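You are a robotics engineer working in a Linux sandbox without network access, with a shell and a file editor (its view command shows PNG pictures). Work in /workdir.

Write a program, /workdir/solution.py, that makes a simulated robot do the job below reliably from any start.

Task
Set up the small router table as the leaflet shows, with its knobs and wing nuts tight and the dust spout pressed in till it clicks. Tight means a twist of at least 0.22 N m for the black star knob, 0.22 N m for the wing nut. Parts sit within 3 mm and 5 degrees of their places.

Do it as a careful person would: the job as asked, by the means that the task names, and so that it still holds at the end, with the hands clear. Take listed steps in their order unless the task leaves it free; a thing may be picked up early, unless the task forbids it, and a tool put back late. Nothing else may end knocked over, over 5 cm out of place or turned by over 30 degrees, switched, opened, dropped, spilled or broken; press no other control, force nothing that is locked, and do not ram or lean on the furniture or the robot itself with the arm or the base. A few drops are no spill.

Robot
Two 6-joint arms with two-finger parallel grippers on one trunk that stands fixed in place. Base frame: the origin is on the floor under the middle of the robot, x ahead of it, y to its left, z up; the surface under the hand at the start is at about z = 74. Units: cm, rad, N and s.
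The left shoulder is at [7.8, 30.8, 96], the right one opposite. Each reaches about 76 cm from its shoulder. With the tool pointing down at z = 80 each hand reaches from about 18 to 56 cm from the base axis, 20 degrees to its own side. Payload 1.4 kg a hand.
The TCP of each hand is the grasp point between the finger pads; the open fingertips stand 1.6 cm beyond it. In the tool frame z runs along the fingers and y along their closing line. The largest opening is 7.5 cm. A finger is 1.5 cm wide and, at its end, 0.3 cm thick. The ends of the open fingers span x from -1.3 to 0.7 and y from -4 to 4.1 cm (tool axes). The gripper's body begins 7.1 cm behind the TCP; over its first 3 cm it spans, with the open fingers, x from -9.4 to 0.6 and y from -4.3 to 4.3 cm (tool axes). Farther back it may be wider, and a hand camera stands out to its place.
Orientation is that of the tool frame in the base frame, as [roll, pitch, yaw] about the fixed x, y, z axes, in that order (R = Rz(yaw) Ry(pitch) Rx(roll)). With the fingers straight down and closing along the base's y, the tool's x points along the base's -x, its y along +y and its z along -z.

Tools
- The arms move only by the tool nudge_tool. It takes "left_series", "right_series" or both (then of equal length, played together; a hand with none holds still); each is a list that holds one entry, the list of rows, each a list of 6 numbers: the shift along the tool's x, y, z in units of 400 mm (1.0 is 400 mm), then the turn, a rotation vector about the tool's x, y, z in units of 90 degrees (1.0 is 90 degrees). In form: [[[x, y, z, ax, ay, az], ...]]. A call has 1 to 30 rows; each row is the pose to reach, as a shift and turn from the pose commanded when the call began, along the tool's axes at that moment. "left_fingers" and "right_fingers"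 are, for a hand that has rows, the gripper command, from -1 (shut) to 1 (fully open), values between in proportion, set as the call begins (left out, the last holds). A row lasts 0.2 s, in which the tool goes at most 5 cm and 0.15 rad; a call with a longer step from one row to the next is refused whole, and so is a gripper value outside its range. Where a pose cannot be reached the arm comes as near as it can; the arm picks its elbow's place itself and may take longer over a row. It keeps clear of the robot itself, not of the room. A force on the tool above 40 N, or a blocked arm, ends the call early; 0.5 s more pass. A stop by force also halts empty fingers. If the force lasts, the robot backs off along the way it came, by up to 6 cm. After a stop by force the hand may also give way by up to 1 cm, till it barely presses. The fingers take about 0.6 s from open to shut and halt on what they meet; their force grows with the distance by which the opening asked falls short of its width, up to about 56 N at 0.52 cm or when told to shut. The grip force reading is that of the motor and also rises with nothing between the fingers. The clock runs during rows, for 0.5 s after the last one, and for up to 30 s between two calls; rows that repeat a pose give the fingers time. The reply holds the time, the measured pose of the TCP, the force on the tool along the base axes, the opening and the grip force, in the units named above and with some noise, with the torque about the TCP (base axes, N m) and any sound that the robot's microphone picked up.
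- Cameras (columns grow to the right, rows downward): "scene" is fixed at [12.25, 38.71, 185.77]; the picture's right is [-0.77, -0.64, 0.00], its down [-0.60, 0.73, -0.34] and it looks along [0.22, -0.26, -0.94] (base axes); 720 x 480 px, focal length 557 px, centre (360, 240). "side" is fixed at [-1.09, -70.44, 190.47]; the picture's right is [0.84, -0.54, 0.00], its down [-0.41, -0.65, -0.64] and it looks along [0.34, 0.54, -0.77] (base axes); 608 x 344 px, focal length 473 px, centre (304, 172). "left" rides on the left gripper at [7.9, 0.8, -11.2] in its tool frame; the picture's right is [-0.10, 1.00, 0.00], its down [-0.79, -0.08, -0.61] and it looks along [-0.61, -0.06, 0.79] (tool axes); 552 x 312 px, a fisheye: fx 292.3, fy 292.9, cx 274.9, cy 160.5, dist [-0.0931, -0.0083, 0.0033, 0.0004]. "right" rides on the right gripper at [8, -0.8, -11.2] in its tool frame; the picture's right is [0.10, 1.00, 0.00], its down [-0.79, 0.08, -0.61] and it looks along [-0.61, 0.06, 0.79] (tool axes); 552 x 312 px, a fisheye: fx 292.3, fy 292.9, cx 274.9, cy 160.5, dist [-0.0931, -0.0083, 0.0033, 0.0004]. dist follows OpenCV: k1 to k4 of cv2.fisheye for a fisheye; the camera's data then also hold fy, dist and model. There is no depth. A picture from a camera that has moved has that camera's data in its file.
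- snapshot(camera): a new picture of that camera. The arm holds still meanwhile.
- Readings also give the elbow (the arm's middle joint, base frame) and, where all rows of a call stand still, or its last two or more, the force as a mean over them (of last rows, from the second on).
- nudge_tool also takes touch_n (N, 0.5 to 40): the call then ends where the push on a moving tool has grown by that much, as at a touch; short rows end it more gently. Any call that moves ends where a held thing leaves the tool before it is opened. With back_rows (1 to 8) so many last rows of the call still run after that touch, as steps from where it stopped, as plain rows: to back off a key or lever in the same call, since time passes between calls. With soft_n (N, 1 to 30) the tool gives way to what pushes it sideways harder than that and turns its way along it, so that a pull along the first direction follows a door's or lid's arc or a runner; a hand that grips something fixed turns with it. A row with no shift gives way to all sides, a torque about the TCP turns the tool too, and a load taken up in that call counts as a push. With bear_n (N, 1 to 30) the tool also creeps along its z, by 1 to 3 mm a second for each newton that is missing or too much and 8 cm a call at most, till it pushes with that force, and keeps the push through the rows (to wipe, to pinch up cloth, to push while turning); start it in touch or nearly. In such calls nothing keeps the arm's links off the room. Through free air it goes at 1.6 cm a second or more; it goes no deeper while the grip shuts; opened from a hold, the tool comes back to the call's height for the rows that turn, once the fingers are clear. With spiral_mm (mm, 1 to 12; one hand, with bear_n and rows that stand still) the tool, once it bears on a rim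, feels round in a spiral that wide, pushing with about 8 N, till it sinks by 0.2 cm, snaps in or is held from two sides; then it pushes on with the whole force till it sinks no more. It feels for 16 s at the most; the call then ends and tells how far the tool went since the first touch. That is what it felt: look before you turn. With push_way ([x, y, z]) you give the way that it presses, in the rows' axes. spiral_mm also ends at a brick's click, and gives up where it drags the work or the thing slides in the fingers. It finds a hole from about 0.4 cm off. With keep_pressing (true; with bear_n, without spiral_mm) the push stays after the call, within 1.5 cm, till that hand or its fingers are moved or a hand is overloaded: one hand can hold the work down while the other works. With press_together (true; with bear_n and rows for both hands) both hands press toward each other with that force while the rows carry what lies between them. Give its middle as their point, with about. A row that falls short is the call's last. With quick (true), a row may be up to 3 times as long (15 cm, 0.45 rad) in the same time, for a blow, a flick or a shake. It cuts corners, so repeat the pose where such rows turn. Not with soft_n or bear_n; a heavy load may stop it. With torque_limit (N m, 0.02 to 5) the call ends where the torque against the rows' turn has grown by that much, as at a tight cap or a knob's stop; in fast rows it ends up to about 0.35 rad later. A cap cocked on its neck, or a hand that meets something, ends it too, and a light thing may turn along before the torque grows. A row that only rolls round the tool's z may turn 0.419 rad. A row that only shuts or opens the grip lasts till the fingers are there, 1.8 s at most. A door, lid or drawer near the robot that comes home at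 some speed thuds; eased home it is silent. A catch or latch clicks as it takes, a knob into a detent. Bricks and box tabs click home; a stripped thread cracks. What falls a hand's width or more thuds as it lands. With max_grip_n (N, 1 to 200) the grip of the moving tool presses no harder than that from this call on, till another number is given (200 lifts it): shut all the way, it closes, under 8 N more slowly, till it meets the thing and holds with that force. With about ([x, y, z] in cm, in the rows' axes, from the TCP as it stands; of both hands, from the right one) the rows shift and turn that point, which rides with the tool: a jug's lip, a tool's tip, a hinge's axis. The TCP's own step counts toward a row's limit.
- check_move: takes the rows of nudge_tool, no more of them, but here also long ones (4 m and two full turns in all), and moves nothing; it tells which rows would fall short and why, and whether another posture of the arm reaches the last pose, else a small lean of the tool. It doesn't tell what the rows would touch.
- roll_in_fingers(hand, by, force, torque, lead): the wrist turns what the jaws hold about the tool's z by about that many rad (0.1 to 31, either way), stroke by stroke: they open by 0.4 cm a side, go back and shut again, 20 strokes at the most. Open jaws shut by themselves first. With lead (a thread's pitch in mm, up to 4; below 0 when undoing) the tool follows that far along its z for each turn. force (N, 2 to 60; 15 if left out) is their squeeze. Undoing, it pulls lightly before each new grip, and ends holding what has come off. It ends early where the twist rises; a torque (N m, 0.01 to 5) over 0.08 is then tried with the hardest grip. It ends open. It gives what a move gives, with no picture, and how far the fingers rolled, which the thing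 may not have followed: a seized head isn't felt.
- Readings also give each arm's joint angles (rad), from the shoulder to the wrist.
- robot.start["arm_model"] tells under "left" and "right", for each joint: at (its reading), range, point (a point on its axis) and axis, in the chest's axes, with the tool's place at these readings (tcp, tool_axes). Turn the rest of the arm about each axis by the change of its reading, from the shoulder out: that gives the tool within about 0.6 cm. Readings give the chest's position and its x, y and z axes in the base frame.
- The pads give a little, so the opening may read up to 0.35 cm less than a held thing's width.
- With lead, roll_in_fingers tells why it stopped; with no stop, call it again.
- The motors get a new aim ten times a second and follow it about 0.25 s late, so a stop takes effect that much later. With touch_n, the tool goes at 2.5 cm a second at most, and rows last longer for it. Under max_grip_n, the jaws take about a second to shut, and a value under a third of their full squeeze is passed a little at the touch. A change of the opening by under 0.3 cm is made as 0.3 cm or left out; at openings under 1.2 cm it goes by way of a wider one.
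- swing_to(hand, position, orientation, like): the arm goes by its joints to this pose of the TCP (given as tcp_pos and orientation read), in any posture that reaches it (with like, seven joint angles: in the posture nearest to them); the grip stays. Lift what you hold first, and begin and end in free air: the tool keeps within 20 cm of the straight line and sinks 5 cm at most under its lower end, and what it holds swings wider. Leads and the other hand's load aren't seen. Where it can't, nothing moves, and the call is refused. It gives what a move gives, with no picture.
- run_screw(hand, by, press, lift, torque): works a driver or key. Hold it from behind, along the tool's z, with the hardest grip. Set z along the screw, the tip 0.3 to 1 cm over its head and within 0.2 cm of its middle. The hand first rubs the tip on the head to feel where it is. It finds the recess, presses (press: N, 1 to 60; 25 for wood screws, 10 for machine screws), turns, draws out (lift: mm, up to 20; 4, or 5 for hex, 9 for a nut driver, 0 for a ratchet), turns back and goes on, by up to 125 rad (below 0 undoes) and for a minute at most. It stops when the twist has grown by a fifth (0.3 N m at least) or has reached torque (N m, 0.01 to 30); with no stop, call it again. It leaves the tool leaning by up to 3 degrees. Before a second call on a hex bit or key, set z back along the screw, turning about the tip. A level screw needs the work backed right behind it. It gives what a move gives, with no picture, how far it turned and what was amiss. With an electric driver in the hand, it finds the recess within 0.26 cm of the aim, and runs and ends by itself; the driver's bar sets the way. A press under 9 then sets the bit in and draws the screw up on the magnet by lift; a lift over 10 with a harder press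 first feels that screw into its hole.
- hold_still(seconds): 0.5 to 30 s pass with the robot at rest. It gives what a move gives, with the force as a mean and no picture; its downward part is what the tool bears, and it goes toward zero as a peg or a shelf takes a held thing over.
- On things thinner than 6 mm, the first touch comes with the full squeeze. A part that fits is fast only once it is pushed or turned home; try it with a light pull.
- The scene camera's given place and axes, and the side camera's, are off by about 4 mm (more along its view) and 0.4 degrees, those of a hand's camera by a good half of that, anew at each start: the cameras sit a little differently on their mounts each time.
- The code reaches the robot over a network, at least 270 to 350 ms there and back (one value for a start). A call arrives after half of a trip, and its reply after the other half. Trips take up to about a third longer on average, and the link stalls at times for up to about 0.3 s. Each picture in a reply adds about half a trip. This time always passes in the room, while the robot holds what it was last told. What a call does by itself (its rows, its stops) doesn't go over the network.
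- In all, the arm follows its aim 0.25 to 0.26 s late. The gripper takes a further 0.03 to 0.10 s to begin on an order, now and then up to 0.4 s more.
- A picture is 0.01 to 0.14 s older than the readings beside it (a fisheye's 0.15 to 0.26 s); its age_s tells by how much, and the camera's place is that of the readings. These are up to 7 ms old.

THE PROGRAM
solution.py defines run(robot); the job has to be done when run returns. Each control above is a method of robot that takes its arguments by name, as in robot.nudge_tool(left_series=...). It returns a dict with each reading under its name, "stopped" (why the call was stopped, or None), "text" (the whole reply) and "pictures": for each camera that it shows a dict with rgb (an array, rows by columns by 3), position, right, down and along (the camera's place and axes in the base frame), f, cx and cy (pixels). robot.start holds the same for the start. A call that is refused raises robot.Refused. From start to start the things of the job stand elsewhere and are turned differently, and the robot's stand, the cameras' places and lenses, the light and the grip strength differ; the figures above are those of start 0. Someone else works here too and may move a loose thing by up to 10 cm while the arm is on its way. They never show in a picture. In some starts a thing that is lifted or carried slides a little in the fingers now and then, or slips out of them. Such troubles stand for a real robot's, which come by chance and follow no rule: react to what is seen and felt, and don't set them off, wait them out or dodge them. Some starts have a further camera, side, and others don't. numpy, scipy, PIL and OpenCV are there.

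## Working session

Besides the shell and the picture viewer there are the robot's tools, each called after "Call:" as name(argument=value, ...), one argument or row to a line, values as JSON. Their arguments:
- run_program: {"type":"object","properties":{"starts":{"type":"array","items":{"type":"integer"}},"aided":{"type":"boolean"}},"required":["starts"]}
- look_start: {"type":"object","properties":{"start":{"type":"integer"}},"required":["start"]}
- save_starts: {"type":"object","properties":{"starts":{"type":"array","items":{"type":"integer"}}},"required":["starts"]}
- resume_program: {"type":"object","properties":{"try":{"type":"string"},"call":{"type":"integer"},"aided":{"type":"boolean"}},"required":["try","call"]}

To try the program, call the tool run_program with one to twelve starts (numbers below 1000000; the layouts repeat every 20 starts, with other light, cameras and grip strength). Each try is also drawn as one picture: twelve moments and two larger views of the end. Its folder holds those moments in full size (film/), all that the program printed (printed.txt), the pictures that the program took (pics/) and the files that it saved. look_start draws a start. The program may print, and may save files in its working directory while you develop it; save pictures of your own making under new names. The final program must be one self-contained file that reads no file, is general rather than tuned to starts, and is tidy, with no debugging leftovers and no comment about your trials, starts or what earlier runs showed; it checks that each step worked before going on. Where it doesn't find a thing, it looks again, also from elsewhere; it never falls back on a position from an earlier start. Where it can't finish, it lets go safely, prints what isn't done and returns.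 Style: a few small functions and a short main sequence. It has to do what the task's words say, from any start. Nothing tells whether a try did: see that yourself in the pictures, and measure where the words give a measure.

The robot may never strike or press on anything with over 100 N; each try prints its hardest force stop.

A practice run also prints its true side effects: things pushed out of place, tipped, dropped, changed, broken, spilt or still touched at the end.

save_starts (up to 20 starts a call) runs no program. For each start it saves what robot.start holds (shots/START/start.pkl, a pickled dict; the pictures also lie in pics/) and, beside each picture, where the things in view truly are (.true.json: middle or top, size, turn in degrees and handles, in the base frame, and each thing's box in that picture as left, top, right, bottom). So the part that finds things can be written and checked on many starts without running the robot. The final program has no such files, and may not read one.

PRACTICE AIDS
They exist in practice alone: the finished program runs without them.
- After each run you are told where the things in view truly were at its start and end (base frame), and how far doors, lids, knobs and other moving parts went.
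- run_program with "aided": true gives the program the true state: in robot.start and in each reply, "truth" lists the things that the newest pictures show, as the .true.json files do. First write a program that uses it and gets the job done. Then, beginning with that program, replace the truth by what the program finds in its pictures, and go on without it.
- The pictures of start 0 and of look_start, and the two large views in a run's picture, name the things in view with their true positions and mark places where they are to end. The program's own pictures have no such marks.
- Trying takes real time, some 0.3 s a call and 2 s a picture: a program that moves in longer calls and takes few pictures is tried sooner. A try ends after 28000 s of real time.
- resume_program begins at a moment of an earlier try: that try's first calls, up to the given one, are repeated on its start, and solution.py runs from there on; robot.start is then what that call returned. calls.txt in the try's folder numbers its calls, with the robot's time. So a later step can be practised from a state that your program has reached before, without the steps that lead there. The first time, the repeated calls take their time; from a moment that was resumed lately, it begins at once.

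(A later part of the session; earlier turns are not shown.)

```bash
cd /workdir && cat src/g_find.py src/h_plan.py
```

```text
# ---------------------------------------------------------------- finding things

def tints(view):
    """Each pixel's colour against the bench's, and where the bench shows."""
    logs = np.log(view.rgb + 8) @ np.array([[1, 0, 0], [-1, -1, 1], [0, 1, 0]], 'f4')
    green = view.free & (logs[..., 0] < -.08) & (logs[..., 1] < -.05)
    logs -= np.median(logs[green], 0) if green.any() else 0
    logs[logs[..., 2] < -1.35] = BLACK[:3]
    return logs, green


def plane(low, high, z, cell):
    return np.dstack(np.meshgrid(*(np.arange(a, b, cell) for a, b in zip(low, high)), z))


def bench_outline(view):
    points = plane((10, -70), (90, 110), BENCH, .5)
    green = sample(tints(view)[1].astype('u1'), view.pixel(points), cv2.INTER_NEAREST)
    return cv2.convexHull(points[cv2.morphologyEx(green, cv2.MORPH_OPEN, np.ones((9, 9))) > 0][:, :2].astype('f4'))[:, 0]


def outline_match(window, eye, body, T, cell):
    """How well the body's outline, as seen from eye, fits a window on the plane through its middle. Gives score and pose."""
    middle, mask = body.middle(T), np.zeros((52, 52), 'u1')
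    for patch in body.patches:
        rays = at(T, patch) - eye
        points = eye + rays * (middle[2] - eye[2]) / rays[:, 2:] - middle
        cv2.fillConvexPoly(mask, cv2.convexHull(((points[:, :2] / cell + 26) * 8).clip(-9e3, 9e3).astype('i4')), 1, cv2.LINE_8, 3)
    rim = cv2.dilate(mask, np.ones((7, 7))) - mask
    (fill, seen), (spill, around) = ([cv2.matchTemplate(layer, m.astype('f4'), cv2.TM_CCORR) / (m.sum() + 1) for layer in window]
                                     for m in (mask, rim))
    scores = fill / np.maximum(seen, .75) * (1 - spill / np.maximum(around, .75) - .5 * (.75 - around).clip(0))
    _, score, _, corner = cv2.minMaxLoc(scores)
    return score, shift(*(np.array(corner) - len(scores) // 2) * cell) @ T


def candidates(view, name, area):
    """Things of this kind that the view may show in an area of the bench: found by colour and outline, fitted by their edges."""
    body, kind, eye, found = SHAPES[name], KINDS[name], view.T[:3, 3], []
    like = view.free / (1 + (((tints(view)[0] - kind.colour[:3]) / kind.colour[3:]) ** 2).sum(-1) ** 3)
    rests, cell = [body.on_bench(kind.lying(rest, pi / 18)) for rest in kind.rests], norm(np.ptp(np.vstack(body.patches), axis=0)) / 36
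    points = plane(area.min(0) - 39 * cell - 2, area.max(0) + 39 * cell + 2, body.middle(rests[0][0])[2], cell)
    layers = [sample(layer.astype('f4'), pixels) for pixels in [view.pixel(points)] for layer in (like, view.free)]
    soft = cv2.GaussianBlur(layers[0], (0, 0), 7)
    peaks = np.argwhere((soft == cv2.dilate(soft, np.ones((15, 15)))) & (soft > .1))
    for row, column in peaks[inside(area, points[tuple(peaks.T)]) > -1.5]:
        window, ray, fits = [layer[row - 38:row + 38, column - 38:column + 38] for layer in layers], points[row, column] - eye, []
        reaches = np.geomspace(max(3, 1.3 * cell * view.f[0] / norm(ray)), 1, 5)
        for rest, poses in enumerate(rests):
            middles = body.middle(poses)
            poses = shift(*(eye + ray * (middles[:, 2:] - eye[2]) / ray[2] - middles).T) @ poses
            matches = [outline_match(window, eye, body, T, cell) for T in poses]
            best = np.argsort([-score for score, _ in matches])[:4]
            for score, T in (matches[k] for k in {*best, *(best + len(poses) // 2) % len(poses)}):
                if score > .25:
                    T, share, _ = refine(view, body, T, within(.5, .5, .15, .02, .02, .1), reaches=reaches)
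                    fits.append(Thing(name, T, score * (.3 + .7 * share) * (1 if rest < kind.usual else .75)))
                    fits[-1].dev = score, share  #dev
        found += sorted(fits, key=lambda fit: -fit.score)[:1]
    return found


def covers(view, thing, other):
    eye = view.T[:3, 3]
    return thing.body.hides(at(inv(thing.T), eye), at(inv(thing.T), [eye + 2 * (other.middle() - eye)]), 0)[0]


def find(view, names, area):
    """The things of these names (one name for each) that the view shows."""
    found, names = [], list(names)
    for thing in sorted((c for name in set(names) for c in candidates(view, name, area)), key=lambda c: -c.score):
        rivals = [other for other in found if other.name != 'rack' or thing.score < .4]
        if thing.score > .25 and thing.name in names and not any(covers(view, thing, o) or covers(view, o, thing) for o in rivals):
            names.remove(thing.name)
            found.append(thing)
    return found


# ---------------------------------------------------------------- planning

LEAD = 1.8  # how much wider than a grip the fingers open
PLUMB = unit(np.array([-4.4, 0, -24]))  # the way from the TCP to the wrist, in the hand's frame
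SIGHT = np.linspace([2.5, 0, -2], [8, 0, -13], 7)  # the camera's line of sight


def gaps_to(things, points, radii=0):
    return np.min([thing.gaps(points, radii) for thing in things], 0)


def clearances(arm, q, balls, things):
    """For each posture, the least gap from the arm and its balls to the things, and that to the bench."""
    _, elbow, wrist, hand = (arm.base() @ T for T in links(q + arm.error[:6]))
    points = np.concatenate([at(hand, balls[:, :3]), at(wrist, [[0, 0, 0]]), at(elbow, [[0, 0, 11], [0, 0, 18]])], -2)
    radii = np.r_[balls[:, 3], 4, 4, 4]
    return gaps_to(things, points, radii).min(-1), (points[..., 2] - radii).min(-1) - BENCH


def strain(q):
    """How awkward postures are: near the joints' ends or near full stretch."""
    room = np.minimum(q - LOW, HIGH - q)
    return np.where(room.min(-1) < .025, np.inf, (60 * (.12 - room).clip(0) ** 2).sum(-1) + 4 * (.75 - q[..., 2]).clip(0) ** 2)


def grasps(part):
    """The hand's poses in the part's frame, with their widths and costs."""
    found = []
    for *middle, way, width, cost in part.kind.grips:
        for flip in (0, pi)[:1 + (len(part.kind.spins) == 1)]:
            G = shift(*middle) @ turn(Z, way - pi / 2 + flip) @ DOWN @ turn(Y, np.arange(-35, 35) * .09) @ shift(.25, 0, -.9)
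            balls = gripper_balls(width + .6)
            gaps = Thing(part.name, np.eye(4)).gaps(at(G, balls[:, :3]), balls[:, 3])
            found += [(g, width, cost) for g in G[gaps.min(1) > 0]]
    return [np.array(column) for column in zip(*found)]


def hands_at(part, T, G):
    """The hand's poses for grasps G of the part at T, raised till the fingertips clear what it rests on."""
    hands = T @ G
    tips = at(hands, [[-1.2, 0, 1.6], [.7, 0, 1.6]])[..., 2].min(-1)
    return shift(z=(part.body.floor(T) + .12 - tips).clip(0)) @ hands


def grasp_costs(arm, part, poses, things, choice, rise=0):
    """The cost of each grasp, by pose, by spin of the part and by grasp. With rise, the part must come down so far."""
    G, widths, poor = choice
    poses = poses[:, None] @ part.kind.spins
    up = np.einsum('psi,gij->psgj', poses[..., 2, :3], G[:, :3, :3])
    costs, lean = np.full(up.shape[:3], np.inf), np.arccos((up @ PLUMB).clip(-1, 1))
    p, s, g = np.nonzero((lean < (part.kind.lean if rise else 1.1)) & (abs(up[..., 1]) < .55))
    hands = hands_at(part, poses[p, s], G[g])
    q = arm.solve(hands)
    cost = strain(q) + poor[g] + lean[p, s, g] ** 2 * (12 if rise else 1) + 3 * up[p, s, g, 1] ** 2
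    cost += strain(arm.solve(shift(z=rise) @ hands @ shift(z=-4))) + strain(arm.solve(shift(z=rise + 2) @ hands @ shift(z=-1)))
    cost += .3 * (q[:, 5] + .2).clip(0) * (rise and part.name in THREADS) + arm.dislike(q)
    cost += 2 * (gaps_to(things, at(hands, SIGHT)).min(1) < .3)
    for width in set(widths):
        chosen = np.isfinite(cost) & (widths[g] == width)
        if chosen.any():
            balls = gripper_balls(min(width + LEAD * .7, 7.5))
            gap, bench = clearances(arm, q[chosen], np.vstack([balls, balls[24:] - [0, 0, 4, 0]]), things)
            cost[chosen] += np.where((gap < 0) | (bench < -.3), np.inf, (1 - gap).clip(0) ** 2 + 5 * (-bench).clip(0))
    costs[p, s, g] = cost
    return costs


def stages(shop, part, things):
    """Free poses on the bench where the part may be put down: in reach of the left arm, of both arms, and of the right one."""
    lying = np.vstack([part.kind.lying(rest, pi / 8) for rest in part.kind.rests[:min(part.kind.usual, 2)]])
    spots = plane(shop.bench.min(0), shop.bench.max(0), BENCH + 1, 2.5).reshape(-1, 3)
    spots = spots[(gaps_to(things, spots) > 2.5) & (inside(shop.bench, spots) > 3.5) & (spots[:, 0] < 62)]
    poses = part.body.on_bench(shift(*np.moveaxis(spots[:, None] - part.body.middle(lying), -1, 0)) @ lying)
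    points = at(poses, part.body.edges[::len(part.body.edges) // 30, :3])
    room = np.minimum(gaps_to(things, points), inside(shop.bench, points) - 1).min(2)
    left, right = ((abs(arm.distance(spots) - 40) - 6).clip(0) for arm in shop.arms)
    chosen = [np.zeros((0, 4, 4))]
    for far in (left, np.maximum(left, right)) * 6 + (right,) * 2:
        best = (room.max(1) - .04 * far ** 2 - 99 * (room.max(1) < 1.5)).argmax()
        chosen.append(poses[best][room[best] > 1.5])
        room[norm(spots - spots[best], axis=1) < 4] = 0
    return np.vstack(chosen)


def first_leg(shop, part, goal, keep_off=(), ignored=()):
    """The cheapest way to the goal, by the bench if need be; without a goal, to any free spot. Gives the first arm,
    its grasp, the width, where the part goes and whether that is the goal; or None."""
    things, choice = shop.others(part, *ignored), grasps(part)
    poses = np.array([part.T, *stages(shop, part, things + list(keep_off))])
    costs = np.array([grasp_costs(arm, part, poses, things, choice) for arm in shop.arms])
    left = np.zeros(len(poses))
    if goal is not None:
        final = grasp_costs(shop.arms[0], part, goal[None], things, choice, part.kind.travel)
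        costs, poses = np.concatenate([costs, [final, final + np.inf]], 1), np.vstack([poses, [goal]])
        left = np.r_[left + np.inf, 0]
    best = costs.min(2)
    for _ in range(4):
        onward = best + left[:, None] + 1.5
        left = np.minimum(left, (best + onward[:, 1:].min(1, initial=np.inf, keepdims=True)).min((0, 2)))
    total = best[:, :1] + onward[:, 1:]
    if np.isinf(total.min(initial=np.inf)):
        log('plan', part.name, 'NONE', part.middle(), 'take', best[:, 0].min(1), 'goal', best[0, -1].min(), len(poses))  #dev
        return None
    a, stage, g = np.unravel_index(total.argmin(), total.shape)
    take, put = part.kind.spins[costs[a, [0, stage + 1], :, g].argmin(1)]
    log('plan', part.name, part.middle()[:2], len(poses), 'cost', total.min().round(1), shop.arms[a].name, 'first', best[a, 0, g].round(1), 'to', 'goal' if goal is not None and stage == len(poses) - 2 else poses[stage + 1][:2, 3], best[a, stage + 1, g].round(1), 'lean', *(np.degrees(np.arccos(-(T @ choice[0][g])[2, 2])).round() for T in (part.T @ take, poses[stage + 1] @ put)))  #dev
    return shop.arms[a], take @ choice[0][g], choice[1][g], poses[stage + 1] @ put @ inv(take), goal is not None and stage == len(poses) - 2


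def curve(knots, t):
    return np.c_[(1 - t) ** 3, 3 * t * (1 - t) ** 2, 3 * t * t * (1 - t), t ** 3] @ knots


def route(shop, arm, end):
    """Joint angles along a short way to the end that keeps the hand, and what it holds, clear of the things."""
    start, rng, balls = arm.angles(), np.random.default_rng(0), gripper_balls(arm.width)
    if arm.held:
        outline = at(arm.held.T, arm.held.body.edges[::9, :3])
        balls = np.vstack([balls, np.c_[outline, np.full(len(outline), .1)]])
    knots = np.tile([start, start, end, end], (70, 1, 1))
    knots[:, 1:3] += np.array([[1], [-1]]) * (end - start) * rng.uniform(0, .4, (70, 2, 1)) ** 1.5
    knots[1:, 1:3, 1:4] += rng.uniform(0, 1, (69, 2, 1)) * (rng.normal([.1, 1.2, 1.1], .25, (69, 2, 3)) - knots[1:, 1:3, 1:4])
    for spread in (.15, .1, .1, .05, .05):
        knots[:, 1:3] = knots[:, 1:3].clip(LOW + .05, HIGH - .05)
        paths = curve(knots, np.r_[0, eased(11)])
        gaps = np.minimum(*clearances(arm, paths, balls, shop.things))
        lengths = norm(np.diff(paths, axis=1) * [45, 45, 35, 25, 25, 25], axis=2).sum(1)
        costs = lengths + 10 * ((3.5 - gaps).clip(0) ** 2).sum(1) + 300 * (.8 - gaps).clip(0).sum(1)
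        if arm.held:
            costs += 5 * (3 - inside(shop.bench, (arm.foot @ links(paths)[3])[..., :3, 3])).clip(0).sum(1)
        best = costs.argmin()
        chosen, gaps, length = knots[best].copy(), gaps[best], lengths[best]
        if gaps[3:-3].min() > 2.5 and not arm.held:
            break
        knots[:] = chosen
        knots[1:, 1:3] += rng.normal(0, spread, (69, 2, 6))
    log('route', arm.name, (arm.foot @ links(end)[3])[:3, 3], 'len', length.round(), 'gap', gaps[[0, -1]], gaps[1:-1].min().round(1))  #dev
    if gaps.min() < min(0, gaps[0] - .2) or np.minimum(end - LOW, HIGH - end).min() < -.03:
        raise Trouble(f'there is no free way for the {arm.name} arm')
    return curve(chosen, eased(length / 4.5))


def park(shop, arm):
    q = np.array([np.sign(arm.foot[1, 3]) * 1.4, .1, 1.55, 1.4, 0, 0])
    if abs(arm.angles() - q).max() > .2:
        arm.follow(route(shop, arm, q))


def travel(shop, arm, T, opening=None):
    """Takes the hand to T, with the other arm out of the way."""
    park(shop, shop.arms[arm is shop.arms[0]])
    arm.width = opening or arm.width
    arm.follow(route(shop, arm, arm.solve(T)), opening=opening and min(opening, 7.5))


def viewpoint(shop, arm, points, distance, posture=None):
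    """A pose of the hand from which its camera sees the points from about so far: steeply, or with this roll and lean."""
    rolls, leans, sides, far, down = combinations(np.arange(-4, 5) * .42, np.arange(-1, 6) * .19, (-.4, 0, .4), np.arange(7) * 3 + distance, (.33, .5))
    middle = points.mean(0)
    hands = shift(*middle) @ turn(Z, arm.bearing(middle) + sides) @ turn(Y, -leans) @ DOWN @ turn(Z, rolls)
    hands = hands @ shift(far * np.sin(down) - 8, 0, 11.2 - far * np.cos(down))
    q, eyes = arm.solve(hands), (hands @ arm.mount)[:, :3, 3]
    cost = strain(q) + arm.dislike(q) + far / 12 + sides ** 2 + 4 * (1 - arm.field.shows(at(inv(hands), points)).mean(1))
    cost += (rolls - posture[0]) ** 2 + 3 * (leans - posture[1]) ** 2 if posture else .1 * rolls ** 2 - 5 * unit(eyes - middle)[:, 2]
    cost += (3 - np.minimum(*clearances(arm, q, gripper_balls(7.5), shop.things))).clip(0) ** 2 * 3
    for thing in shop.named('table', 'leaflet', 'fence'):
        if thing.gaps(middle) > .3:
            cost += 5 * thing.body.hides(at(inv(thing.T), middle), at(inv(thing.T), eyes), -.5)
    return hands[cost.argmin()]
```

```bash
cd /workdir && cat src/i_see.py src/j_hand.py
```

```text
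# ---------------------------------------------------------------- keeping track of the things

SURE = .45  # the score of a thing that was seen clearly


def note(shop, view, area, below=2):
    """Replaces the parts in an area that the view should show, if their score is below this, by those it does show."""
    shot('note', view, shop.things[0], None)  #dev
    for thing in shop.named('table', 'leaflet'):
        view.blank(thing.body, thing.T)
    for part in shop.loose():
        shown = inside(area, part.middle()) > 0 and view.shows(at(part.T, part.body.edges[:, :3])).mean() > .8
        if part.score < below * shown:
            shop.things.remove(part)
    for part in shop.loose():
        view.blank(part.body, part.T)
    names = [name for name, _ in shop.steps] + ['rack']
    found = [thing for thing in find(view, names, area) if thing.score > SURE]
    for _ in range(2):
        for thing in found:
            if thing.name != 'rack' or not shop.named('rack'):
                shop.things.append(thing)
            view.blank(thing.body, thing.T)
            log('   noted', thing.name, thing.middle(), round(thing.score, 2), np.array(thing.dev), off(thing.name, thing.T))  #dev
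        found = find(view, shop.lacking(), area)


def place_table(shop, view, camera):
    """Finds the table in a fixed camera's view; the first time, the view is set right by it."""
    for seen in find(view, ['table'], shop.bench):
        if shop.table is None:
            shop.table = Thing('table', level(seen.T, shift(z=TOP)))
            shop.things.append(shop.table)
        T = min(level(seen.T, shop.table.T) @ turn(Z, [0, pi]), key=lambda T: norm(between(T, shop.table.T)[3:]))
        log('table seen', camera, seen.score, between(shop.table.T, T))  #dev
        if camera not in shop.cameras:
            seen = refine(view, shop.table.body, T, within(2, 2, .6, .007, .007, .1))[0]
            view.T = shop.cameras[camera] = shop.table.T @ inv(seen) @ view.T
        elif camera == next(iter(shop.cameras)) and norm(between(T, shop.table.T) * [1, 1, 1, 0, 0, 15]) > .7:
            shop.table.T = T


def survey(shop):
    """Looks over the bench with the fixed cameras."""
    for arm in shop.arms:
        park(shop, arm)
    for camera, below in (('scene', 2), ('side', SURE)):
        if camera in shop.robot.start['pictures']:
            view = View(shop.robot.snapshot(camera=camera)['pictures'][camera])
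            view.T = shop.cameras.get(camera, view.T)
            shop.bench = bench_outline(view) if shop.bench is None else shop.bench
            place_table(shop, view, camera)
            if not shop.named('leaflet'):
                shop.things += find(view, ['leaflet'], shop.bench)
            if camera in shop.cameras:
                note(shop, view, work_area(shop), below)
    if shop.table is None:
        raise Trouble('the router table is not to be seen')


def work_area(shop):
    """The part of the bench that belongs to this job."""
    near = oblong(0, 100, *(shop.table.T[1, 3] + [-70, 58]))
    return cv2.intersectConvexConvex(shop.bench.astype('f4'), near.astype('f4'))[1][:, 0]


def sight_table(shop, arm, view, doubt=.1):
    """Places the table in the view, and learns from it; it may have moved by doubt. Gives its pose, or None."""
    table, cover = shop.table, shop.cover(shop.table)
    slant = np.diag(inv(arm.known))[3] ** .5
    for search in (True,) if slant > .012 or doubt > .2 else (False, True):
        start = jiggle(view, table.body, table.T, np.r_[[.6] * 3, [max(slant, .012)] * 3], cover) if search else table.T
        seen, share, trust = refine(view, table.body, start, within(1, 1, 1, .05, .05, .05), cover)
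        log('table', arm.name, 'share', round(share, 2), 'sd', np.diag(inv(trust)) ** .5 * [10, 10, 10, 1e3, 1e3, 1e3])  #dev
        shot('table', view, table, seen)  #dev
        if share > .55:
            seen = arm.learn(view, seen, trust, table.T, [doubt, doubt, .01, 0, 0, doubt / 15])
            table.T = level(seen, table.T) if doubt else table.T
            return seen


def look_at_table(shop, arm, doubt, posture=(0, 0)):
    middle = shop.table.T[:3, 3]
    travel(shop, arm, viewpoint(shop, arm, middle + unit(arm.foot[:3, 3] - middle) * [[4, 4, 0]], 22, posture), 7.5)
    return sight_table(shop, arm, arm.look(), doubt) is not None


def calibrate(shop, arm):
    """Learns the arm's errors from looking at the table in several postures."""
    postures = (0, 0), (1.2, 0), (1.2, .5), (0, .55), (-1.2, .5), (-1.2, 0)
    if sum(look_at_table(shop, arm, 0, posture) for posture in postures) < 2:
        raise Trouble(f'the {arm.name} camera does not find the table')


def look_at(shop, points, radius, distance):
    point = points.mean(0)
    arm = shop.nearest(point)
    travel(shop, arm, viewpoint(shop, arm, points, distance), 7.5)
    note(shop, arm.look(), cv2.intersectConvexConvex(work_area(shop), ring(radius, *point[:2]).astype('f4'))[1][:, 0])


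def examine(shop, part):
    """Looks at a part from close by. Gives it as it is seen now, or None."""
    point, size = part.middle(), norm(np.ptp(part.body.edges[:, :3], axis=0))
    log('examine', part.name, point)  #dev
    part.score = -1
    look_at(shop, point + 1.2 * (at(part.T, part.body.edges[::7, :3]) - point), 8 + size / 4, 16 + size / 3)
    near = [thing for thing in shop.named(part.name) if norm(thing.middle() - point) < 11]
    return min(near, key=lambda thing: norm(thing.middle() - point), default=None)


def take_stock(shop, names):
    """Checks the doubtful parts, then goes over the bench with the hands' cameras while one of these is lacking."""
    for part in shop.loose():
        if part.score < SURE and part in shop.things:
            examine(shop, part)
    area = work_area(shop)
    points = plane(area.min(0) + 7, area.max(0), BENCH + 1, 13).reshape(-1, 3)
    for point in points[(gaps_to(shop.named('table', 'leaflet'), points) > -4) & (inside(area, points) > 0)]:
        if set(names) & set(shop.lacking()) and shop.nearest(point).distance(point) < 78:
            log('sweep', point, shop.lacking())  #dev
            with suppress(Trouble):
                look_at(shop, np.c_[ring(6, *point[:2]), np.full(20, point[2])], 15, 25)


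def seek(shop, name):
    """A part of this kind, seen from close by."""
    for _ in range(4):
        if not shop.named(name):
            survey(shop)
            take_stock(shop, [name])
        for part in sorted(shop.named(name), key=lambda part: shop.arms[0].distance(part.middle()))[:1]:
            part = examine(shop, part)
            if part:
                return part
    raise Trouble(f'no {name} is to be found')


def sight_part(shop, arm, part):
    """Places a part on the bench more exactly, from where the hand is."""
    view, cover = arm.look(), shop.cover(part)
    start = jiggle(view, part.body, part.T, [.3, .3, .1, .002, .002, .002], cover)
    seen, share, trust = refine(view, part.body, start, within(.5, .5, .2, .02, .02, .15), cover)
    log('part', part.name, 'share', round(share, 2), 'moved', between(part.T, seen) * [10, 10, 10, 57, 57, 57], 'truth', off(part.name, seen))  #dev
    shot('part', view, part, seen)  #dev
    if share < .25:
        raise Trouble(f'the {part.name} is not where it was')
    rest = min((level(seen, rest) for rest in part.kind.rests), key=lambda T: norm(between(T, seen)[3:]))
    seen = arm.learn(view, seen, trust, part.body.on_bench(rest), [9, 9, .2, .08, .08, 9])
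    part.T = slid(seen, part.middle() - view.T[:3, 3], np.clip(part.body.on_bench(rest)[2, 3] - seen[2, 3], -.35, .35))


def sight_held(arm, view):
    """Places the held part in the hand."""
    part, hand = arm.held, arm.hand()
    axes = np.kron(np.eye(2), hand[:3, :3])
    seen, share, _ = refine(view, part.body, hand @ part.T, axes @ within(.25, .15, .1, .012, .06, .012) @ axes.T, prior=hand @ part.gripped)
    log('held', part.name, 'share', round(share, 2), 'moved', between(part.T, inv(hand) @ seen) * [10, 10, 10, 57, 57, 57], 'truth', off(part.name, seen), 'w', arm.width)  #dev
    shot('held', view, part, seen)  #dev
    if share < .2 or arm.width < .6:
        raise Trouble(f'the {part.name} is not in the hand as it should be')
    part.T = inv(hand) @ seen


# ---------------------------------------------------------------- moving things about

def approach(shop, arm, part, G, width):
    """Puts the open fingers round a part for grasp G, looking at it on the way."""
    travel(shop, arm, hands_at(part, part.T, G) @ shift(z=-4), width + LEAD)
    sight_part(shop, arm, part)
    arm.line(hands_at(part, part.T, G) @ shift(z=-2.2))
    sight_part(shop, arm, part)
    arm.line(hands_at(part, part.T, G), 1)


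def back_off(arm, opening):
    arm.grip(opening)
    arm.line(arm.hand() @ shift(z=-4), 1.5)


def pick(shop, arm, part, G, width):
    approach(shop, arm, part, G, width)
    arm.grip(0)
    log('grip', part.name, arm.width, rd(arm))  #dev
    if abs(arm.width - width) > .55:
        back_off(arm, width + LEAD)
        raise Trouble(f'the fingers missed the {part.name}')
    aimed = between(np.eye(4), inv(arm.hand()) @ part.T @ G)
    part.gripped = part.T = shift(aimed[0], 0, aimed[2]) @ turn(Y, aimed[4]) @ inv(G)
    shop.things.remove(part)
    arm.held, arm.load = part, np.r_[0, 0, part.kind.weight, 0, 0, 0]
    arm.line(shift(z=2) @ arm.hand() @ shift(z=-1), 1.5)
    sight_held(arm, arm.look())


def release(arm):
    part, opening = arm.held, arm.width + 1.3
    part.T, arm.held, arm.load = arm.hand() @ part.T, None, np.zeros(6)
    back_off(arm, opening)


def put(shop, arm, T):
    """Sets the held part down on the bench."""
    part = arm.held
    travel(shop, arm, shift(z=2) @ T @ inv(part.T) @ shift(z=-1))
    sight_held(arm, arm.look())
    arm.line(shift(z=.6) @ T @ inv(part.T), 1.5)
    arm.line(shift(z=-.15) @ T @ inv(part.T), .5)
    shop.things.append(part)
    release(arm)
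    part.T = level(part.T, T)


def handhold(part, step):
    """A point on top of the part's bulk; on a long part, near the end that leads in this step."""
    bulk = max(part.body.corners, key=lambda corners: ConvexHull(corners).volume)
    columns = at(part.T, bulk.mean(0)) + np.arange(17)[:, None, None] * unit(step) + np.arange(5, -1, -.05)[:, None] * Z
    hits = part.gaps(columns) < 0
    column = max(hits.any(1).argmin() - 3, 0)
    return columns[column, hits[column].argmax()]


def best_drag(shop, arm, part):
    """A step along the bench that makes the part easier to take, and the hand's pose for it, from its fingertips."""
    things, outline = shop.others(part), at(part.T, part.body.edges[::5, :3])
    steps = at(turn(Z, np.arange(16) * pi / 8), np.outer([1.5, 3, 5, 7], X))
    room = np.minimum(gaps_to(things, outline + steps[:, :, None]), inside(shop.bench, outline + steps[:, :, None])).min(2)
    steps = steps[np.minimum.accumulate(room, 1) > min(.5, gaps_to(things, outline).min())]
    costs = grasp_costs(arm, part, shift(*steps.T) @ part.T, things, grasps(part)).min((1, 2)).clip(0, 5)
    costs += .3 * (arm.distance(part.middle() + steps) - 46).clip(0) + .05 * norm(steps, axis=1)
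    rolls, leans, sides = combinations(np.arange(-6, 7) * .3, np.arange(-1, 15) * .09, np.arange(-3, 4) * .25)
    tools = turn(Z, arm.bearing(part.middle()) + sides) @ turn(Y, -leans) @ DOWN @ turn(Z, rolls)
    tips = at(tools, [[-1.2, 0, 1.6], [.7, 0, 1.6]])
    tools = shift(*-tips[np.arange(len(tips)), tips[..., 2].argmin(1)].T) @ tools
    for step in steps[costs.argsort()[:20]]:
        q = arm.solve(shift(*(handhold(part, step) + np.array([0 * step, step, 2 * Z])).T)[:, None] @ tools)
        gap, bench = clearances(arm, q, gripper_balls(0), things)
        cost = (strain(q) + np.where((gap < .2) | (bench < .1), np.inf, (1 - gap).clip(0))).sum(0) + leans ** 2 + sides ** 2 + .1 * rolls ** 2
        if np.isfinite(cost.min()):
            log('drag', part.name, arm.name, step, 'cost', cost.min().round(1), 'roll lean side', np.array([rolls, leans, sides])[:, cost.argmin()], q[0, cost.argmin()])  #dev
            return step, tools[cost.argmin()]
    raise Trouble(f'the {part.name} is out of reach')


def drag(shop, part):
    """Draws a part along the bench, with the fingertips pressed on it."""
    arm, push = shop.nearest(part.middle()), np.r_[0, 0, -3, 0, 0, 0]
    step, tool = best_drag(shop, arm, part)
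    travel(shop, arm, shift(*(handhold(part, step) + 2 * Z)) @ tool, .01)
    with suppress(Trouble):
        sight_part(shop, arm, part)
    start = shift(*handhold(part, step)) @ tool
    arm.line(shift(z=.8) @ start, 1)
    arm.line(start, .5, push=push)
    log('pressed', between(start, arm.hand()) * [10, 10, 10, 1e3, 1e3, 1e3], rd(arm))  #dev
    arm.line(shift(*step) @ start, .8, push=push)
    arm.line(shift(*(step + 2 * Z)) @ start, 1)
    part.T = shift(*step) @ part.T


def carry(shop, part, goal, keep_off=()):
    """Takes the part toward the goal, and leaves it in the left hand once it is held fit to go there. Gives the goal as
    the part is turned. Without a goal, the part goes to a free spot."""
    for _ in range(12):
        leg = first_leg(shop, part, goal, keep_off)
        if leg is None:
            free(shop, part, goal)
        else:
            arm, G, width, target, last = leg
            pick(shop, arm, part, G, width)
            if last:
                return target
            put(shop, arm, target)
        name, part = part.name, examine(shop, part)
        if part is None:
            raise Trouble(f'the {name} is lost from sight')
        if leg and goal is None:
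            return None
    raise Trouble(f'the {part.name} did not get where it should')


def free(shop, part, goal):
    """For a part with no way to its goal: moves a neighbour that is in the way, or else drags the part."""
    near = sorted(set(shop.loose()) - {part}, key=lambda thing: part.gaps(thing.middle(), 20))[:3 * (goal is not None)]
    for count, neighbour in enumerate(near, 1):
        leg = first_leg(shop, part, goal, ignored=near[:count])
        if leg:
            return stow(shop, neighbour, [Thing(part.name, shift(x, y) @ T) for T in (part.T, leg[3]) for x, y in ring(4, n=6)])
    drag(shop, part)


def stow(shop, part, keep_off):
    part = examine(shop, part)
    if part:
        carry(shop, part, None, keep_off)


def hauled(T, studs, steps):
    """The poses that the table goes through as these studs are drawn by these steps; it trails behind."""
    poses = [T @ shift(*0 * studs.T)]
    for _ in range(6):
        arms = (poses[-1][:, :3, :3] @ studs[..., None])[..., 0] * [1, 1, 0]
        angles, pivots = np.cross(arms, steps / 6)[:, 2] / (16 ** 2 + (arms ** 2).sum(1)), poses[-1][:, :3, 3] + arms
        poses.append(shift(*(pivots + steps / 6).T) @ turn(Z, angles) @ shift(*-pivots.T) @ poses[-1])
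    return np.stack(poses, 1)


def best_haul(shop):
    """How to draw the table so that the next places come within the left arm's reach: the stud, its step, the table's
    poses and the parts in the way. None if there is no need, or no way."""
    arm, table, done = shop.arms[0], shop.table, len(STEPS) - len(shop.steps)
    reach = np.array([dict(fence=56, guard=56, block=56).get(name, 49) for name, _ in shop.steps])
    places, soon = [place[:3, 3] for _, place in shop.steps], 4 if done else 1
    if done > 6 or (arm.distance(at(table.T, places)) < reach)[:soon].all():
        return None
    studs = STUDS[[True, True, done < 2, done < 3]]
    k, ways, lengths = combinations(np.arange(len(studs)), np.arange(36) * pi / 18, np.arange(0, 19, 2))
    studs, steps = studs[k], lengths[:, None] * turn(Z, ways)[:, :3, 0]
    poses = hauled(table.T, studs, steps)
    rim, beyond = at(poses, table.body.edges[:216:4, :3] - 7.6 * Z), (arm.distance(at(poses[:, -1], places)) - reach + 2).clip(0)
    cost = lengths / 4 + 3 * beyond[:, :soon].sum(1) + .5 * beyond.sum(1) + (arm.distance(at(table.T, studs)) - 52).clip(0)
    cost += (1 - inside(shop.bench, rim[:, -1]).min(1)).clip(0) ** 3 / 4 + 20 * poses[:, -1, 0, 0] ** 2
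    blocking = {}
    for thing in shop.others(table):
        gaps = thing.gaps(rim).min(2)
        blocking[thing] = gaps.min(1) < np.minimum(2, gaps[:, 0] - .1)
        cost += blocking[thing] * (5 if thing in shop.loose() else 999)
    best = cost.argmin()
    log('haul', studs[best], steps[best], 'cost', cost[best].round(1), 'far', beyond[best].round(), 'yaw', np.degrees(between(table.T, poses[best, -1])[5]).round(), 'edge', inside(shop.bench, rim[best, -1]).min().round(1), [t.name for t in blocking if blocking[t][best]])  #dev
    if lengths[best]:
        return studs[best], steps[best], poses[best], [thing for thing in shop.loose() if blocking[thing][best]]


def haul(shop, stud, step):
    """Draws the table by a stud."""
    arm, handle = shop.arms[0], Thing('stud', shift(*at(shop.table.T, stud)))
    choice = grasps(handle)
    costs = grasp_costs(arm, handle, handle.T[None], shop.others(shop.table) + [bare(shop.table, stud)], choice)[0]
    ends = shift(*step) @ handle.T @ handle.kind.spins[:, None] @ choice[0]
    costs += strain(arm.solve(ends))
    if np.isinf(costs.min()):
        raise Trouble('the table cannot be taken hold of')
    spin, g = np.unravel_index(costs.argmin(), costs.shape)
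    G = handle.kind.spins[spin] @ choice[0][g]
    travel(shop, arm, hands_at(handle, handle.T, G) @ shift(z=-4), 2.8)
    if sight_table(shop, arm, arm.look(), .3) is None:
        raise Trouble('the table is not where it was')
    start = hands_at(handle, shift(*at(shop.table.T, stud)), G)
    arm.line(start, 1)
    arm.grip(0)
    log('stud', arm.width)  #dev
    arm.line(shift(*step) @ start, 1, push=np.r_[7 * unit(step), 0, 0, 0])
    log('hauled', between(shift(*step) @ start, arm.hand()) * [10, 10, 10, 1e3, 1e3, 1e3], rd(arm))  #dev
    arm.follow([arm.angles()])
    shop.table.T = hauled(shop.table.T, stud[None], between(start, arm.hand())[None, :3] * [1, 1, 0])[0, -1]
    back_off(arm, 2.8)


def bare(table, stud):
    """The table without this stud."""
    rest = Thing('table', table.T)
    rest.body = Body(1)
    for corners in table.body.corners:
        if norm(corners.mean(0)[:2] - stud[:2]) > .1:
            rest.body.solid(corners)
    return rest


def bring_table(shop):
    """Draws the table nearer if need be, after clearing its way."""
    for _ in range(6):
        plan = best_haul(shop)
        if plan is None:
            return
        stud, step, poses, blocking = plan
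        if blocking:
            stow(shop, blocking[0], [Thing('table', T @ shift(x, y)) for T in poses[2::2] for x, y in ring(2, n=4)])
            continue
        haul(shop, stud, step)
        if not look_at_table(shop, shop.arms[0], 1):
            raise Trouble('the table is not where it should be')
```

```bash
cd /workdir && cat src/k_job.py dev_head.py main.py build.py dry.py
```

```text
# ---------------------------------------------------------------- fitting the parts

PECKS = np.vstack([np.zeros((3, 2)), ring(.07, n=4), ring(.13, n=8), ring(.2, n=10)]) * [1.3, .9]  # along the hand's x and y


def hover(shop, arm, place, height):
    """Brings the held part so high above its place. Gives the pose of that place, as the hand's camera has it."""
    for _ in range(2):
        view = arm.look()
        table = sight_table(shop, arm, view)
        sight_held(arm, view)
        if table is None:
            raise Trouble('the table is not where it was')
        arm.line(shift(z=height) @ table @ place @ inv(arm.held.T), 1)
    return table @ place


def height_over(arm, seat):
    return (arm.hand() @ arm.held.T)[2, 3] - seat[2, 3]


def touched(arm, rise):
    """Corrects the held part's distance from the camera, as a touch shows it to be so much higher."""
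    part, hand = arm.held, arm.hand()
    ray = part.body.middle(hand @ part.T) - arm.camera()[:3, 3]
    part.T, part.gripped = (inv(hand) @ slid(hand @ T, ray, .8 * np.clip(rise, -.3, .3)) for T in (part.T, part.gripped))


def start_on(shop, arm, place):
    """Sets the held part on its studs, its thread or its holes, feeling about if need be. Gives the seat that it found."""
    part, top = arm.held, arm.held.kind.travel
    travel(shop, arm, shift(z=top + 1.3) @ shop.table.T @ place @ inv(part.T))
    for n, aside in enumerate(PECKS):
        if n % 5 == 0:
            arm.line(shift(z=top + .6) @ shop.table.T @ place @ inv(part.T), 1)
            middle = hover(shop, arm, place, top + .5)
        seat = shift(*arm.hand()[:2, :2] @ aside) @ middle
        arm.line(shift(z=top + .2) @ seat @ inv(part.T), 1)
        arm.line(shift(z=top - .6) @ seat @ inv(part.T), .3)
        log('peck', part.name, n, between(seat, arm.hand() @ part.T) * [10, 10, 10, 1e3, 1e3, 1e3], rd(arm), tru(shop, part.name, place, True))  #dev
        if part.name not in THREADS and height_over(arm, seat) < top - .35:
            return seat
        touched(arm, top - height_over(arm, seat))
        if part.name in THREADS and thread_takes(arm, seat):
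            return seat
    raise Trouble(f'the {part.name} does not go in')


def twist(arm, seat, G, start, end, **options):
    """Turns the hand clockwise about a thread's axis; start and end are (angle, height)."""
    angles, heights = np.linspace(start, end, int(abs(end[0] - start[0]) / .12) + 2)[1:].T
    arm.follow(arm.solve(seat @ shift(z=heights) @ turn(Z, -angles) @ G), **options)


def thread_takes(arm, seat):
    """Gives the held part a short turn and a light pull. Tells whether it holds."""
    G, top = inv(arm.held.T), arm.held.kind.travel
    angle = min(.8, 1.9 - arm.q[5])
    twist(arm, seat, G, (0, top - .4), (angle, top - .4))
    low = height_over(arm, seat)
    arm.line(seat @ shift(z=top + .7) @ turn(Z, -angle) @ G, .5)
    log('pull', low, height_over(arm, seat), rd(arm))  #dev
    if height_over(arm, seat) - low > .4:
        return False
    seat[:] = seat @ turn(Z, -angle)
    return True


def screw_down(arm, seat):
    """Turns the held part clockwise, half a turn at a time, till it is tight."""
    part, width = arm.held, arm.width
    G, lead, height = inv(part.T), THREADS[part.name] / (2 * pi), part.kind.travel
    angle, tight = 0, False
    arm.line(seat @ shift(z=height) @ G, .5)
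    while not tight:
        if height < -.25 or abs(arm.width - width) > .5:
            raise Trouble(f'the {part.name} does not get tight')
        if arm.q[5] > 1.4:
            arm.follow([arm.angles()])
            arm.grip(width + 1.6)
            twist(arm, seat, G, (angle, height), (angle - pi, height))
            arm.grip(0)
            angle -= pi
        step = min(1.6 - arm.q[5], max((height - .12) / lead, .3))
        twist(arm, seat, G, (angle, height), (angle + step, height - lead * step))
        angle, height = angle + step, height - lead * step
        tight = arm.reply[arm.name + '_moment'][2] > .36
        log('screw', round(angle, 2), round(height * 10, 2), between(seat @ shift(z=height) @ turn(Z, -angle), arm.hand() @ part.T) * [10, 10, 10, 1e3, 1e3, 1e3], rd(arm))  #dev
    arm.follow([arm.angles()])


def press_home(arm, seat, forces):
    """Presses the held part down, harder and harder, till it sits, or clicks if it has to."""
    part = arm.held
    for force in forces:
        arm.line(shift(z=-.05) @ seat @ inv(part.T), .5, push=np.r_[0, 0, -force, 0, 0, 0])
        log('press', force, between(seat, arm.hand() @ part.T) * [10, 10, 10, 1e3, 1e3, 1e3], rd(arm))  #dev
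        if 'click' in arm.reply['text'] if part.name == 'spout' else height_over(arm, seat) < .12:
            arm.follow([arm.angles()])
            return
    raise Trouble(f'the {part.name} does not go home')


def check(shop, arm, part, place):
    """Sees whether the part sits in its place, and makes it a part of the table."""
    view, fitted = arm.look(), level(inv(shop.table.T) @ part.T, place)
    part.T = shop.table.T @ fitted
    shop.things.append(part)
    table = sight_table(shop, arm, view)
    shop.things.remove(part)
    table = shop.table.T if table is None else table
    seen, share, _ = refine(view, part.body, table @ fitted, within(.3, .3, .2, .03, .03, .1), shop.cover(part))
    miss = between(table @ place, seen)
    log('check', part.name, round(share, 2), miss * [10, 10, 10, 57, 57, 57], tru(shop, part.name, place))  #dev
    shot('check', view, part, seen)  #dev
    if share < .25 or norm(miss[:3]) > .3:
        raise Trouble(f'the {part.name} does not sit in its place')
    fitted = level(inv(table) @ seen, place)
    fitted[:3, 3] = place[:3, 3]
    shop.table.body = shop.table.body.joined(part.body, fitted if part.name in THREADS else place)


def fit(shop):
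    """Does the next step."""
    (name, place), arm = shop.steps[0], shop.arms[0]
    bring_table(shop)
    place = inv(shop.table.T) @ carry(shop, seek(shop, name), shop.table.T @ place)
    part = arm.held
    freeze(shop, ('held', place))  #dev
    seat = start_on(shop, arm, place)
    if name in THREADS:
        screw_down(arm, seat)
    else:
        press_home(arm, seat, range(0, 36, 5) if name == 'spout' else (0, 4, 8))
    release(arm)
    check(shop, arm, part, place)


def let_go(shop, arm):
    """Puts down what the hand holds, and draws the hand back."""
    arm.settle()
    part = arm.held
    with suppress(Trouble):
        if part and arm.width > .6:
            arm.line(shift(z=3) @ arm.hand(), 1)
            poses = stages(shop, part, shop.things)
            costs = grasp_costs(arm, part, poses, shop.things, (inv(part.T)[None], np.array([arm.width]), np.zeros(1)))[..., 0]
            if np.isfinite(costs.min(initial=np.inf)):
                stage, spin = np.unravel_index(costs.argmin(), costs.shape)
                put(shop, arm, poses[stage] @ part.kind.spins[spin])
    arm.held, arm.load = None, np.zeros(6)
    with suppress(Trouble):
        if (arm.hand()[2, 3] < 95):
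            back_off(arm, arm.width + 1.5)
    arm.settle()


def persist(shop, step):
    """Does a step; after any trouble it lets go, looks over the bench and tries again."""
    for arm in shop.arms:
        arm.spurned = []
    for tries_left in range(5, -1, -1):
        try:
            return step(shop)
        except Trouble as trouble:
            log('TROUBLE', trouble)  #dev
            for arm in shop.arms:
                arm.spurned.append(arm.q)
                let_go(shop, arm)
            if not tries_left:
                raise
            survey(shop)


def get_ready(shop):
    for arm in shop.arms:
        arm.settle()
    survey(shop)
    for arm in shop.arms:
        calibrate(shop, arm)
    take_stock(shop, dict(STEPS))
    leftmost = max(at(thing.T, thing.body.edges[:, :3])[:, 1].max() for thing in shop.loose() + [shop.table])
    shop.things.append(Thing('stores', shift(0, leftmost + 5, BENCH)))


def run(robot):
    shop = Shop(robot)
    try:
        persist(shop, get_ready)
        while shop.steps:
            freeze(shop, len(STEPS) - len(shop.steps))  #dev
            persist(shop, fit)
            shop.steps.pop(0)
    except Trouble as trouble:
        log('GAVE UP', trouble)  #dev
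        print(f'Stopped, as {trouble}. Not done:', ', '.join(name for name, _ in shop.steps))
    for arm in shop.arms:
        with suppress(Trouble):
            park(shop, arm)
import pickle,traceback,base64,zlib,time
np.set_printoptions(precision=2,suppress=True,linewidth=200)
class Halt(BaseException): pass
class DEV: limit=3600; troubles=3; t0=time.time(); out=open('log.txt','w'); calls=0; pics=0; t=0; truth={}; rec=[]; shots=[]; states={}; view=None
def log(*a):
    print(f'[{DEV.calls} {DEV.t:.0f}]',*a,file=DEV.out,flush=True)
    DEV.troubles-={'TROUBLE':1,'sweep':.04}.get(a[0],0)
    if a[0] in('TROUBLE','sweep') and DEV.troubles<=0: raise Halt('troubles')
def record(a):
    r=a.reply; DEV.rec.append(dict(call=DEV.calls,h=a.name,q=a.q,aim=a.aim,f=r[a.name+'_wrist_force'],m=r[a.name+'_moment'],w=a.width,t=r['time_s']))
    extra={k:v for k,v in r.items() if k not in('text','truth','pictures','time_s') and not k.startswith(('left_','right_','chest')) and 'allow a turn' not in k and v}
    if extra: log('EXTRA',extra)
HEIGHT=dict(fence=4.8,riser=1.2,featherboard=1.2,washer=.8,knob=2.6,block=3.6,spout=5.2,guard=3.6,nut=2.2)
def things(tr):
    T={}
    for t in (tr['things'] if isinstance(tr,dict) else tr): T.setdefault(t['name'].split()[-1],[]).append(t)
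    return T
def true_pose(kind,t):
    if kind=='table': return shift(*t['centre'][:2],TOP)@turn(Z,np.radians(t['yaw']))
    if kind=='leaflet': return shift(*t['centre'][:2],BENCH)@turn(Z,np.radians(t['yaw']))
    return shift(*t['centre'])@turn(Z,np.radians(t['yaw']))@turn(X if kind in('guard','nut') else Y,np.radians(t['tilt']))@shift(z=-HEIGHT[kind]/2)
def off(name,T):
    if name not in DEV.truth or name not in HEIGHT: return None
    c=at(T,[0,0,HEIGHT[name]/2]); t=min(DEV.truth[name],key=lambda t:norm(c-t['centre']))
    return f"{(c-t['centre'])*10} tilt {np.degrees(np.arccos(T[2,2].clip(-1,1))):.1f}/{t['tilt']} yaw {np.degrees(np.arctan2(T[1,0],T[0,0])):.1f}/{t['yaw']}"
def shot(tag,view,thing,T):
    DEV.shots.append(dict(tag=tag,call=DEV.calls,name=thing.name,T=T,cam=view.T,free=np.packbits(view.free),truth=DEV.truth,body=thing.body.__dict__ if thing.name=='table' else None))
class Proxy:
    Refused=Exception
    def __init__(s,r): s.r=r; s.start=r.start; s.Refused=r.Refused; DEV.truth=things(r.start.get('truth',[]))
    def __getattr__(s,k):
        def f(**kw):
            if DEV.t>DEV.limit: raise Halt('time')
            DEV.calls+=1; r=getattr(s.r,k)(**kw); DEV.t=r.get('time_s',DEV.t)
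            if k=='snapshot': DEV.truth=things(r.get('truth',[]))
            return r
        return f
def freeze(shop,extra=None):
    ar=[{k:v for k,v in a.__dict__.items() if k not in('robot','reply','held','field')}|dict(fld={k:v for k,v in a.field.__dict__.items() if k!='rgb'}) for a in shop.arms]
    th=lambda t:None if t is None else {k:(v.__dict__ if k=='body' else v) for k,v in t.__dict__.items() if k!='kind' and (k!='body' or t.name=='table')}
    DEV.states[DEV.calls]=pickle.dumps(dict(arms=ar,held=[th(a.held) for a in shop.arms],things=[th(t) for t in shop.things],rest={k:v for k,v in shop.__dict__.items() if k not in('robot','arms','things','table')},extra=extra)); log('STATE',extra if isinstance(extra,(int,str)) else extra and extra[0])
def thaw(robot,blob):
    S=pickle.loads(blob); shop=Shop.__new__(Shop); shop.robot=robot; shop.__dict__.update(S['rest'])
    def th(d):
        if d is None: return None
        t=Thing(d['name'],d['T']); t.__dict__.update({k:v for k,v in d.items() if k!='body'})
        if 'body' in d: t.body=Body(1); t.body.__dict__.update(d['body'])
        return t
    shop.things=[th(d) for d in S['things']]; shop.table=[t for t in shop.things if t.name=='table'][0]; shop.arms=[]
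    for d,h in zip(S['arms'],S['held']):
        a=Arm.__new__(Arm); a.__dict__.update(d); a.robot=robot; a.held=th(h); a.field=View.__new__(View); a.field.__dict__.update(d['fld']); shop.arms.append(a)
    return shop,S['extra']
def run(robot):
    t0=time.time()
    try: work(Proxy(robot))
    except Halt as e: log('HALT',e)
    except Exception: log(traceback.format_exc())
    finally: log('END real',round(time.time()-t0),'cpu',round(time.process_time())); pickle.dump(dict(rec=DEV.rec,shots=DEV.shots,states=DEV.states),open('log.pkl','wb'))
def rd(a): return f"F {a.reply[a.name+'_wrist_force']} M {a.reply[a.name+'_moment']} w {a.width} lag {((a.aim-a.q)*1e3).round()}"
def tru(shop,name,place,look=False):
    """true offset of the part from its place, table frame, mm"""
    if not DEV.truth: return ''
    if look: shop.robot.snapshot(camera='left')
    if 'table' not in DEV.truth or name not in DEV.truth: return 'unseen'
    T=true_pose('table',DEV.truth['table'][0]); T=min(T@turn(Z,[0,pi]),key=lambda T:norm(between(T,shop.table.T)[3:]))
    c=at(T@place,[0,0,HEIGHT[name]/2]); t=min(DEV.truth[name],key=lambda t:norm(c-t['centre']))
    return f"TRUE {(t['centre']-c)*10} tilt {t['tilt']} yaw {(t['yaw']-np.degrees(np.arctan2((T@place)[1,0],(T@place)[0,0]))+180)%360-180:.1f}"
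def resume(robot):
    shop,extra=thaw(robot,BLOB)
    for a in shop.arms: a.reply=robot.start
    return shop,extra
def work(robot):
    if BLOB is None: return final_run(robot)
    shop,extra=resume(robot)
    try:
        while shop.steps:
            freeze(shop, len(STEPS) - len(shop.steps))
            persist(shop, fit)
            shop.steps.pop(0)
    except Trouble as trouble: log('GAVE UP',trouble)
    for arm in shop.arms: park(shop,arm)
"""build.py main.py [run_dir call]  -> dev solution.py"""
import sys,glob,pickle,base64,zlib,json
src=''.join(open(f).read() for f in sorted(glob.glob('src/*.py')))
out=src.replace('def run(robot)','def final_run(robot)')+'\n'+open('dev_head.py').read()
blob=None;call=0
if len(sys.argv)>2:
    call=int(sys.argv[3]); blob=base64.b64encode(zlib.compress(pickle.load(open(f'runs/{sys.argv[2]}/log.pkl','rb'))['states'][call]))
out+=f'\nBLOB={blob!r}\nBLOB=BLOB and zlib.decompress(base64.b64decode(BLOB)); DEV.calls={call}\n'
out+=open(sys.argv[1]).read()
open('solution.py','w').write(out); compile(out,'solution.py','exec')
exec(open('lib.py').read())
import types,time,traceback,os
VERB=os.environ.get('V')
def log(*a):
    if VERB and (a[0] in('plan','drag','haul') or VERB=='2'): print('  ',*a)
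    if a[0]=='plan': EV.append(a[1][:4]+('!' if isinstance(a[2],str) else a[6][0]+f'{a[5]:.0f}'))
    if a[0]=='drag': EV.append('DRAG')
    if a[0]=='haul': EV.append(f'HAUL{a[2][:2].round()}y{a[8]:.0f}e{a[10]:.0f}{a[11] or ""}')
rd=off=tru=shot=freeze=lambda *a:None
def follow(s,path,push=0,rest=1,opening=None,**o):
    if np.isinf(strain(np.array(path))).any(): EV.append('LIMIT')
    s.q=s.aim=np.array(path[-1]); s.width=opening or s.width; s.reply={'left_moment':[0,0,1],'text':'click'}
Arm.follow=follow; Arm.look=lambda s:None; Arm.settle=lambda s:None
def grip(s,o): s.width=o or W[0]
Arm.grip=grip; W=[0]
_pick=pick
def pick(shop,arm,part,G,width): W[0]=width; _pick(shop,arm,part,G,width)
sight_part=sight_held=lambda *a:None
sight_table=lambda shop,*a:shop.table.T
def examine(shop,part):
    p=part.middle(); arm=shop.nearest(p); travel(shop,arm,viewpoint(shop,arm,p+1.2*(at(part.T,part.body.edges[::7,:3])-p),16+norm(np.ptp(part.body.edges[:,:3],axis=0))/3),7.5); e=arm.camera()[:3,3]-p; VIEWS.append(f'{np.degrees(np.arccos(unit(e)[2])):.0f}/{norm(e):.0f}'); return part
thread_takes=lambda *a:True
def check(shop,arm,part,place): shop.table.body=shop.table.body.joined(part.body,place)
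CACHE=pickle.load(open('dry.pkl','rb')) if os.path.exists('dry.pkl') else {}
for st in map(int,sys.argv[1:]):
    S=pickle.load(open(f'shots/{st}/start.pkl','rb')); tr=all_truth(st); EV=[]; VIEWS=[]; t0=time.time()
    shop=Shop(types.SimpleNamespace(start=S))
    if st not in CACHE:
        v=View(S['pictures']['scene']); b=bench_outline(v); L=find(v,['leaflet'],b)[0]; v.blank(L.body,L.T); R=find(v,['rack'],b)
        CACHE[st]=b,L.T,R[0].T if R else None; pickle.dump(CACHE,open('dry.pkl','wb'))
    shop.bench,L,R=CACHE[st]
    shop.things+=[Thing(k,true_pose(k,t)) for k,ts in tr.items() for t in ts if k in HEIGHT or k=='table']+[Thing('leaflet',L)]+([Thing('rack',R)] if R is not None else [])
    shop.table=shop.named('table')[0]
    shop.things.append(Thing('stores',shift(0,5+max(at(t.T,t.body.edges[:,:3])[:,1].max() for t in shop.loose()),BENCH)))
    if os.environ.get('CACHE'): continue
    try:
        while shop.steps: fit(shop); shop.steps.pop(0)
    except Trouble as e: EV.append(f'TROUBLE {e}')
    print(st,*EV,*(VIEWS if VERB else []),f'{time.time()-t0:.0f}s',flush=True)
```

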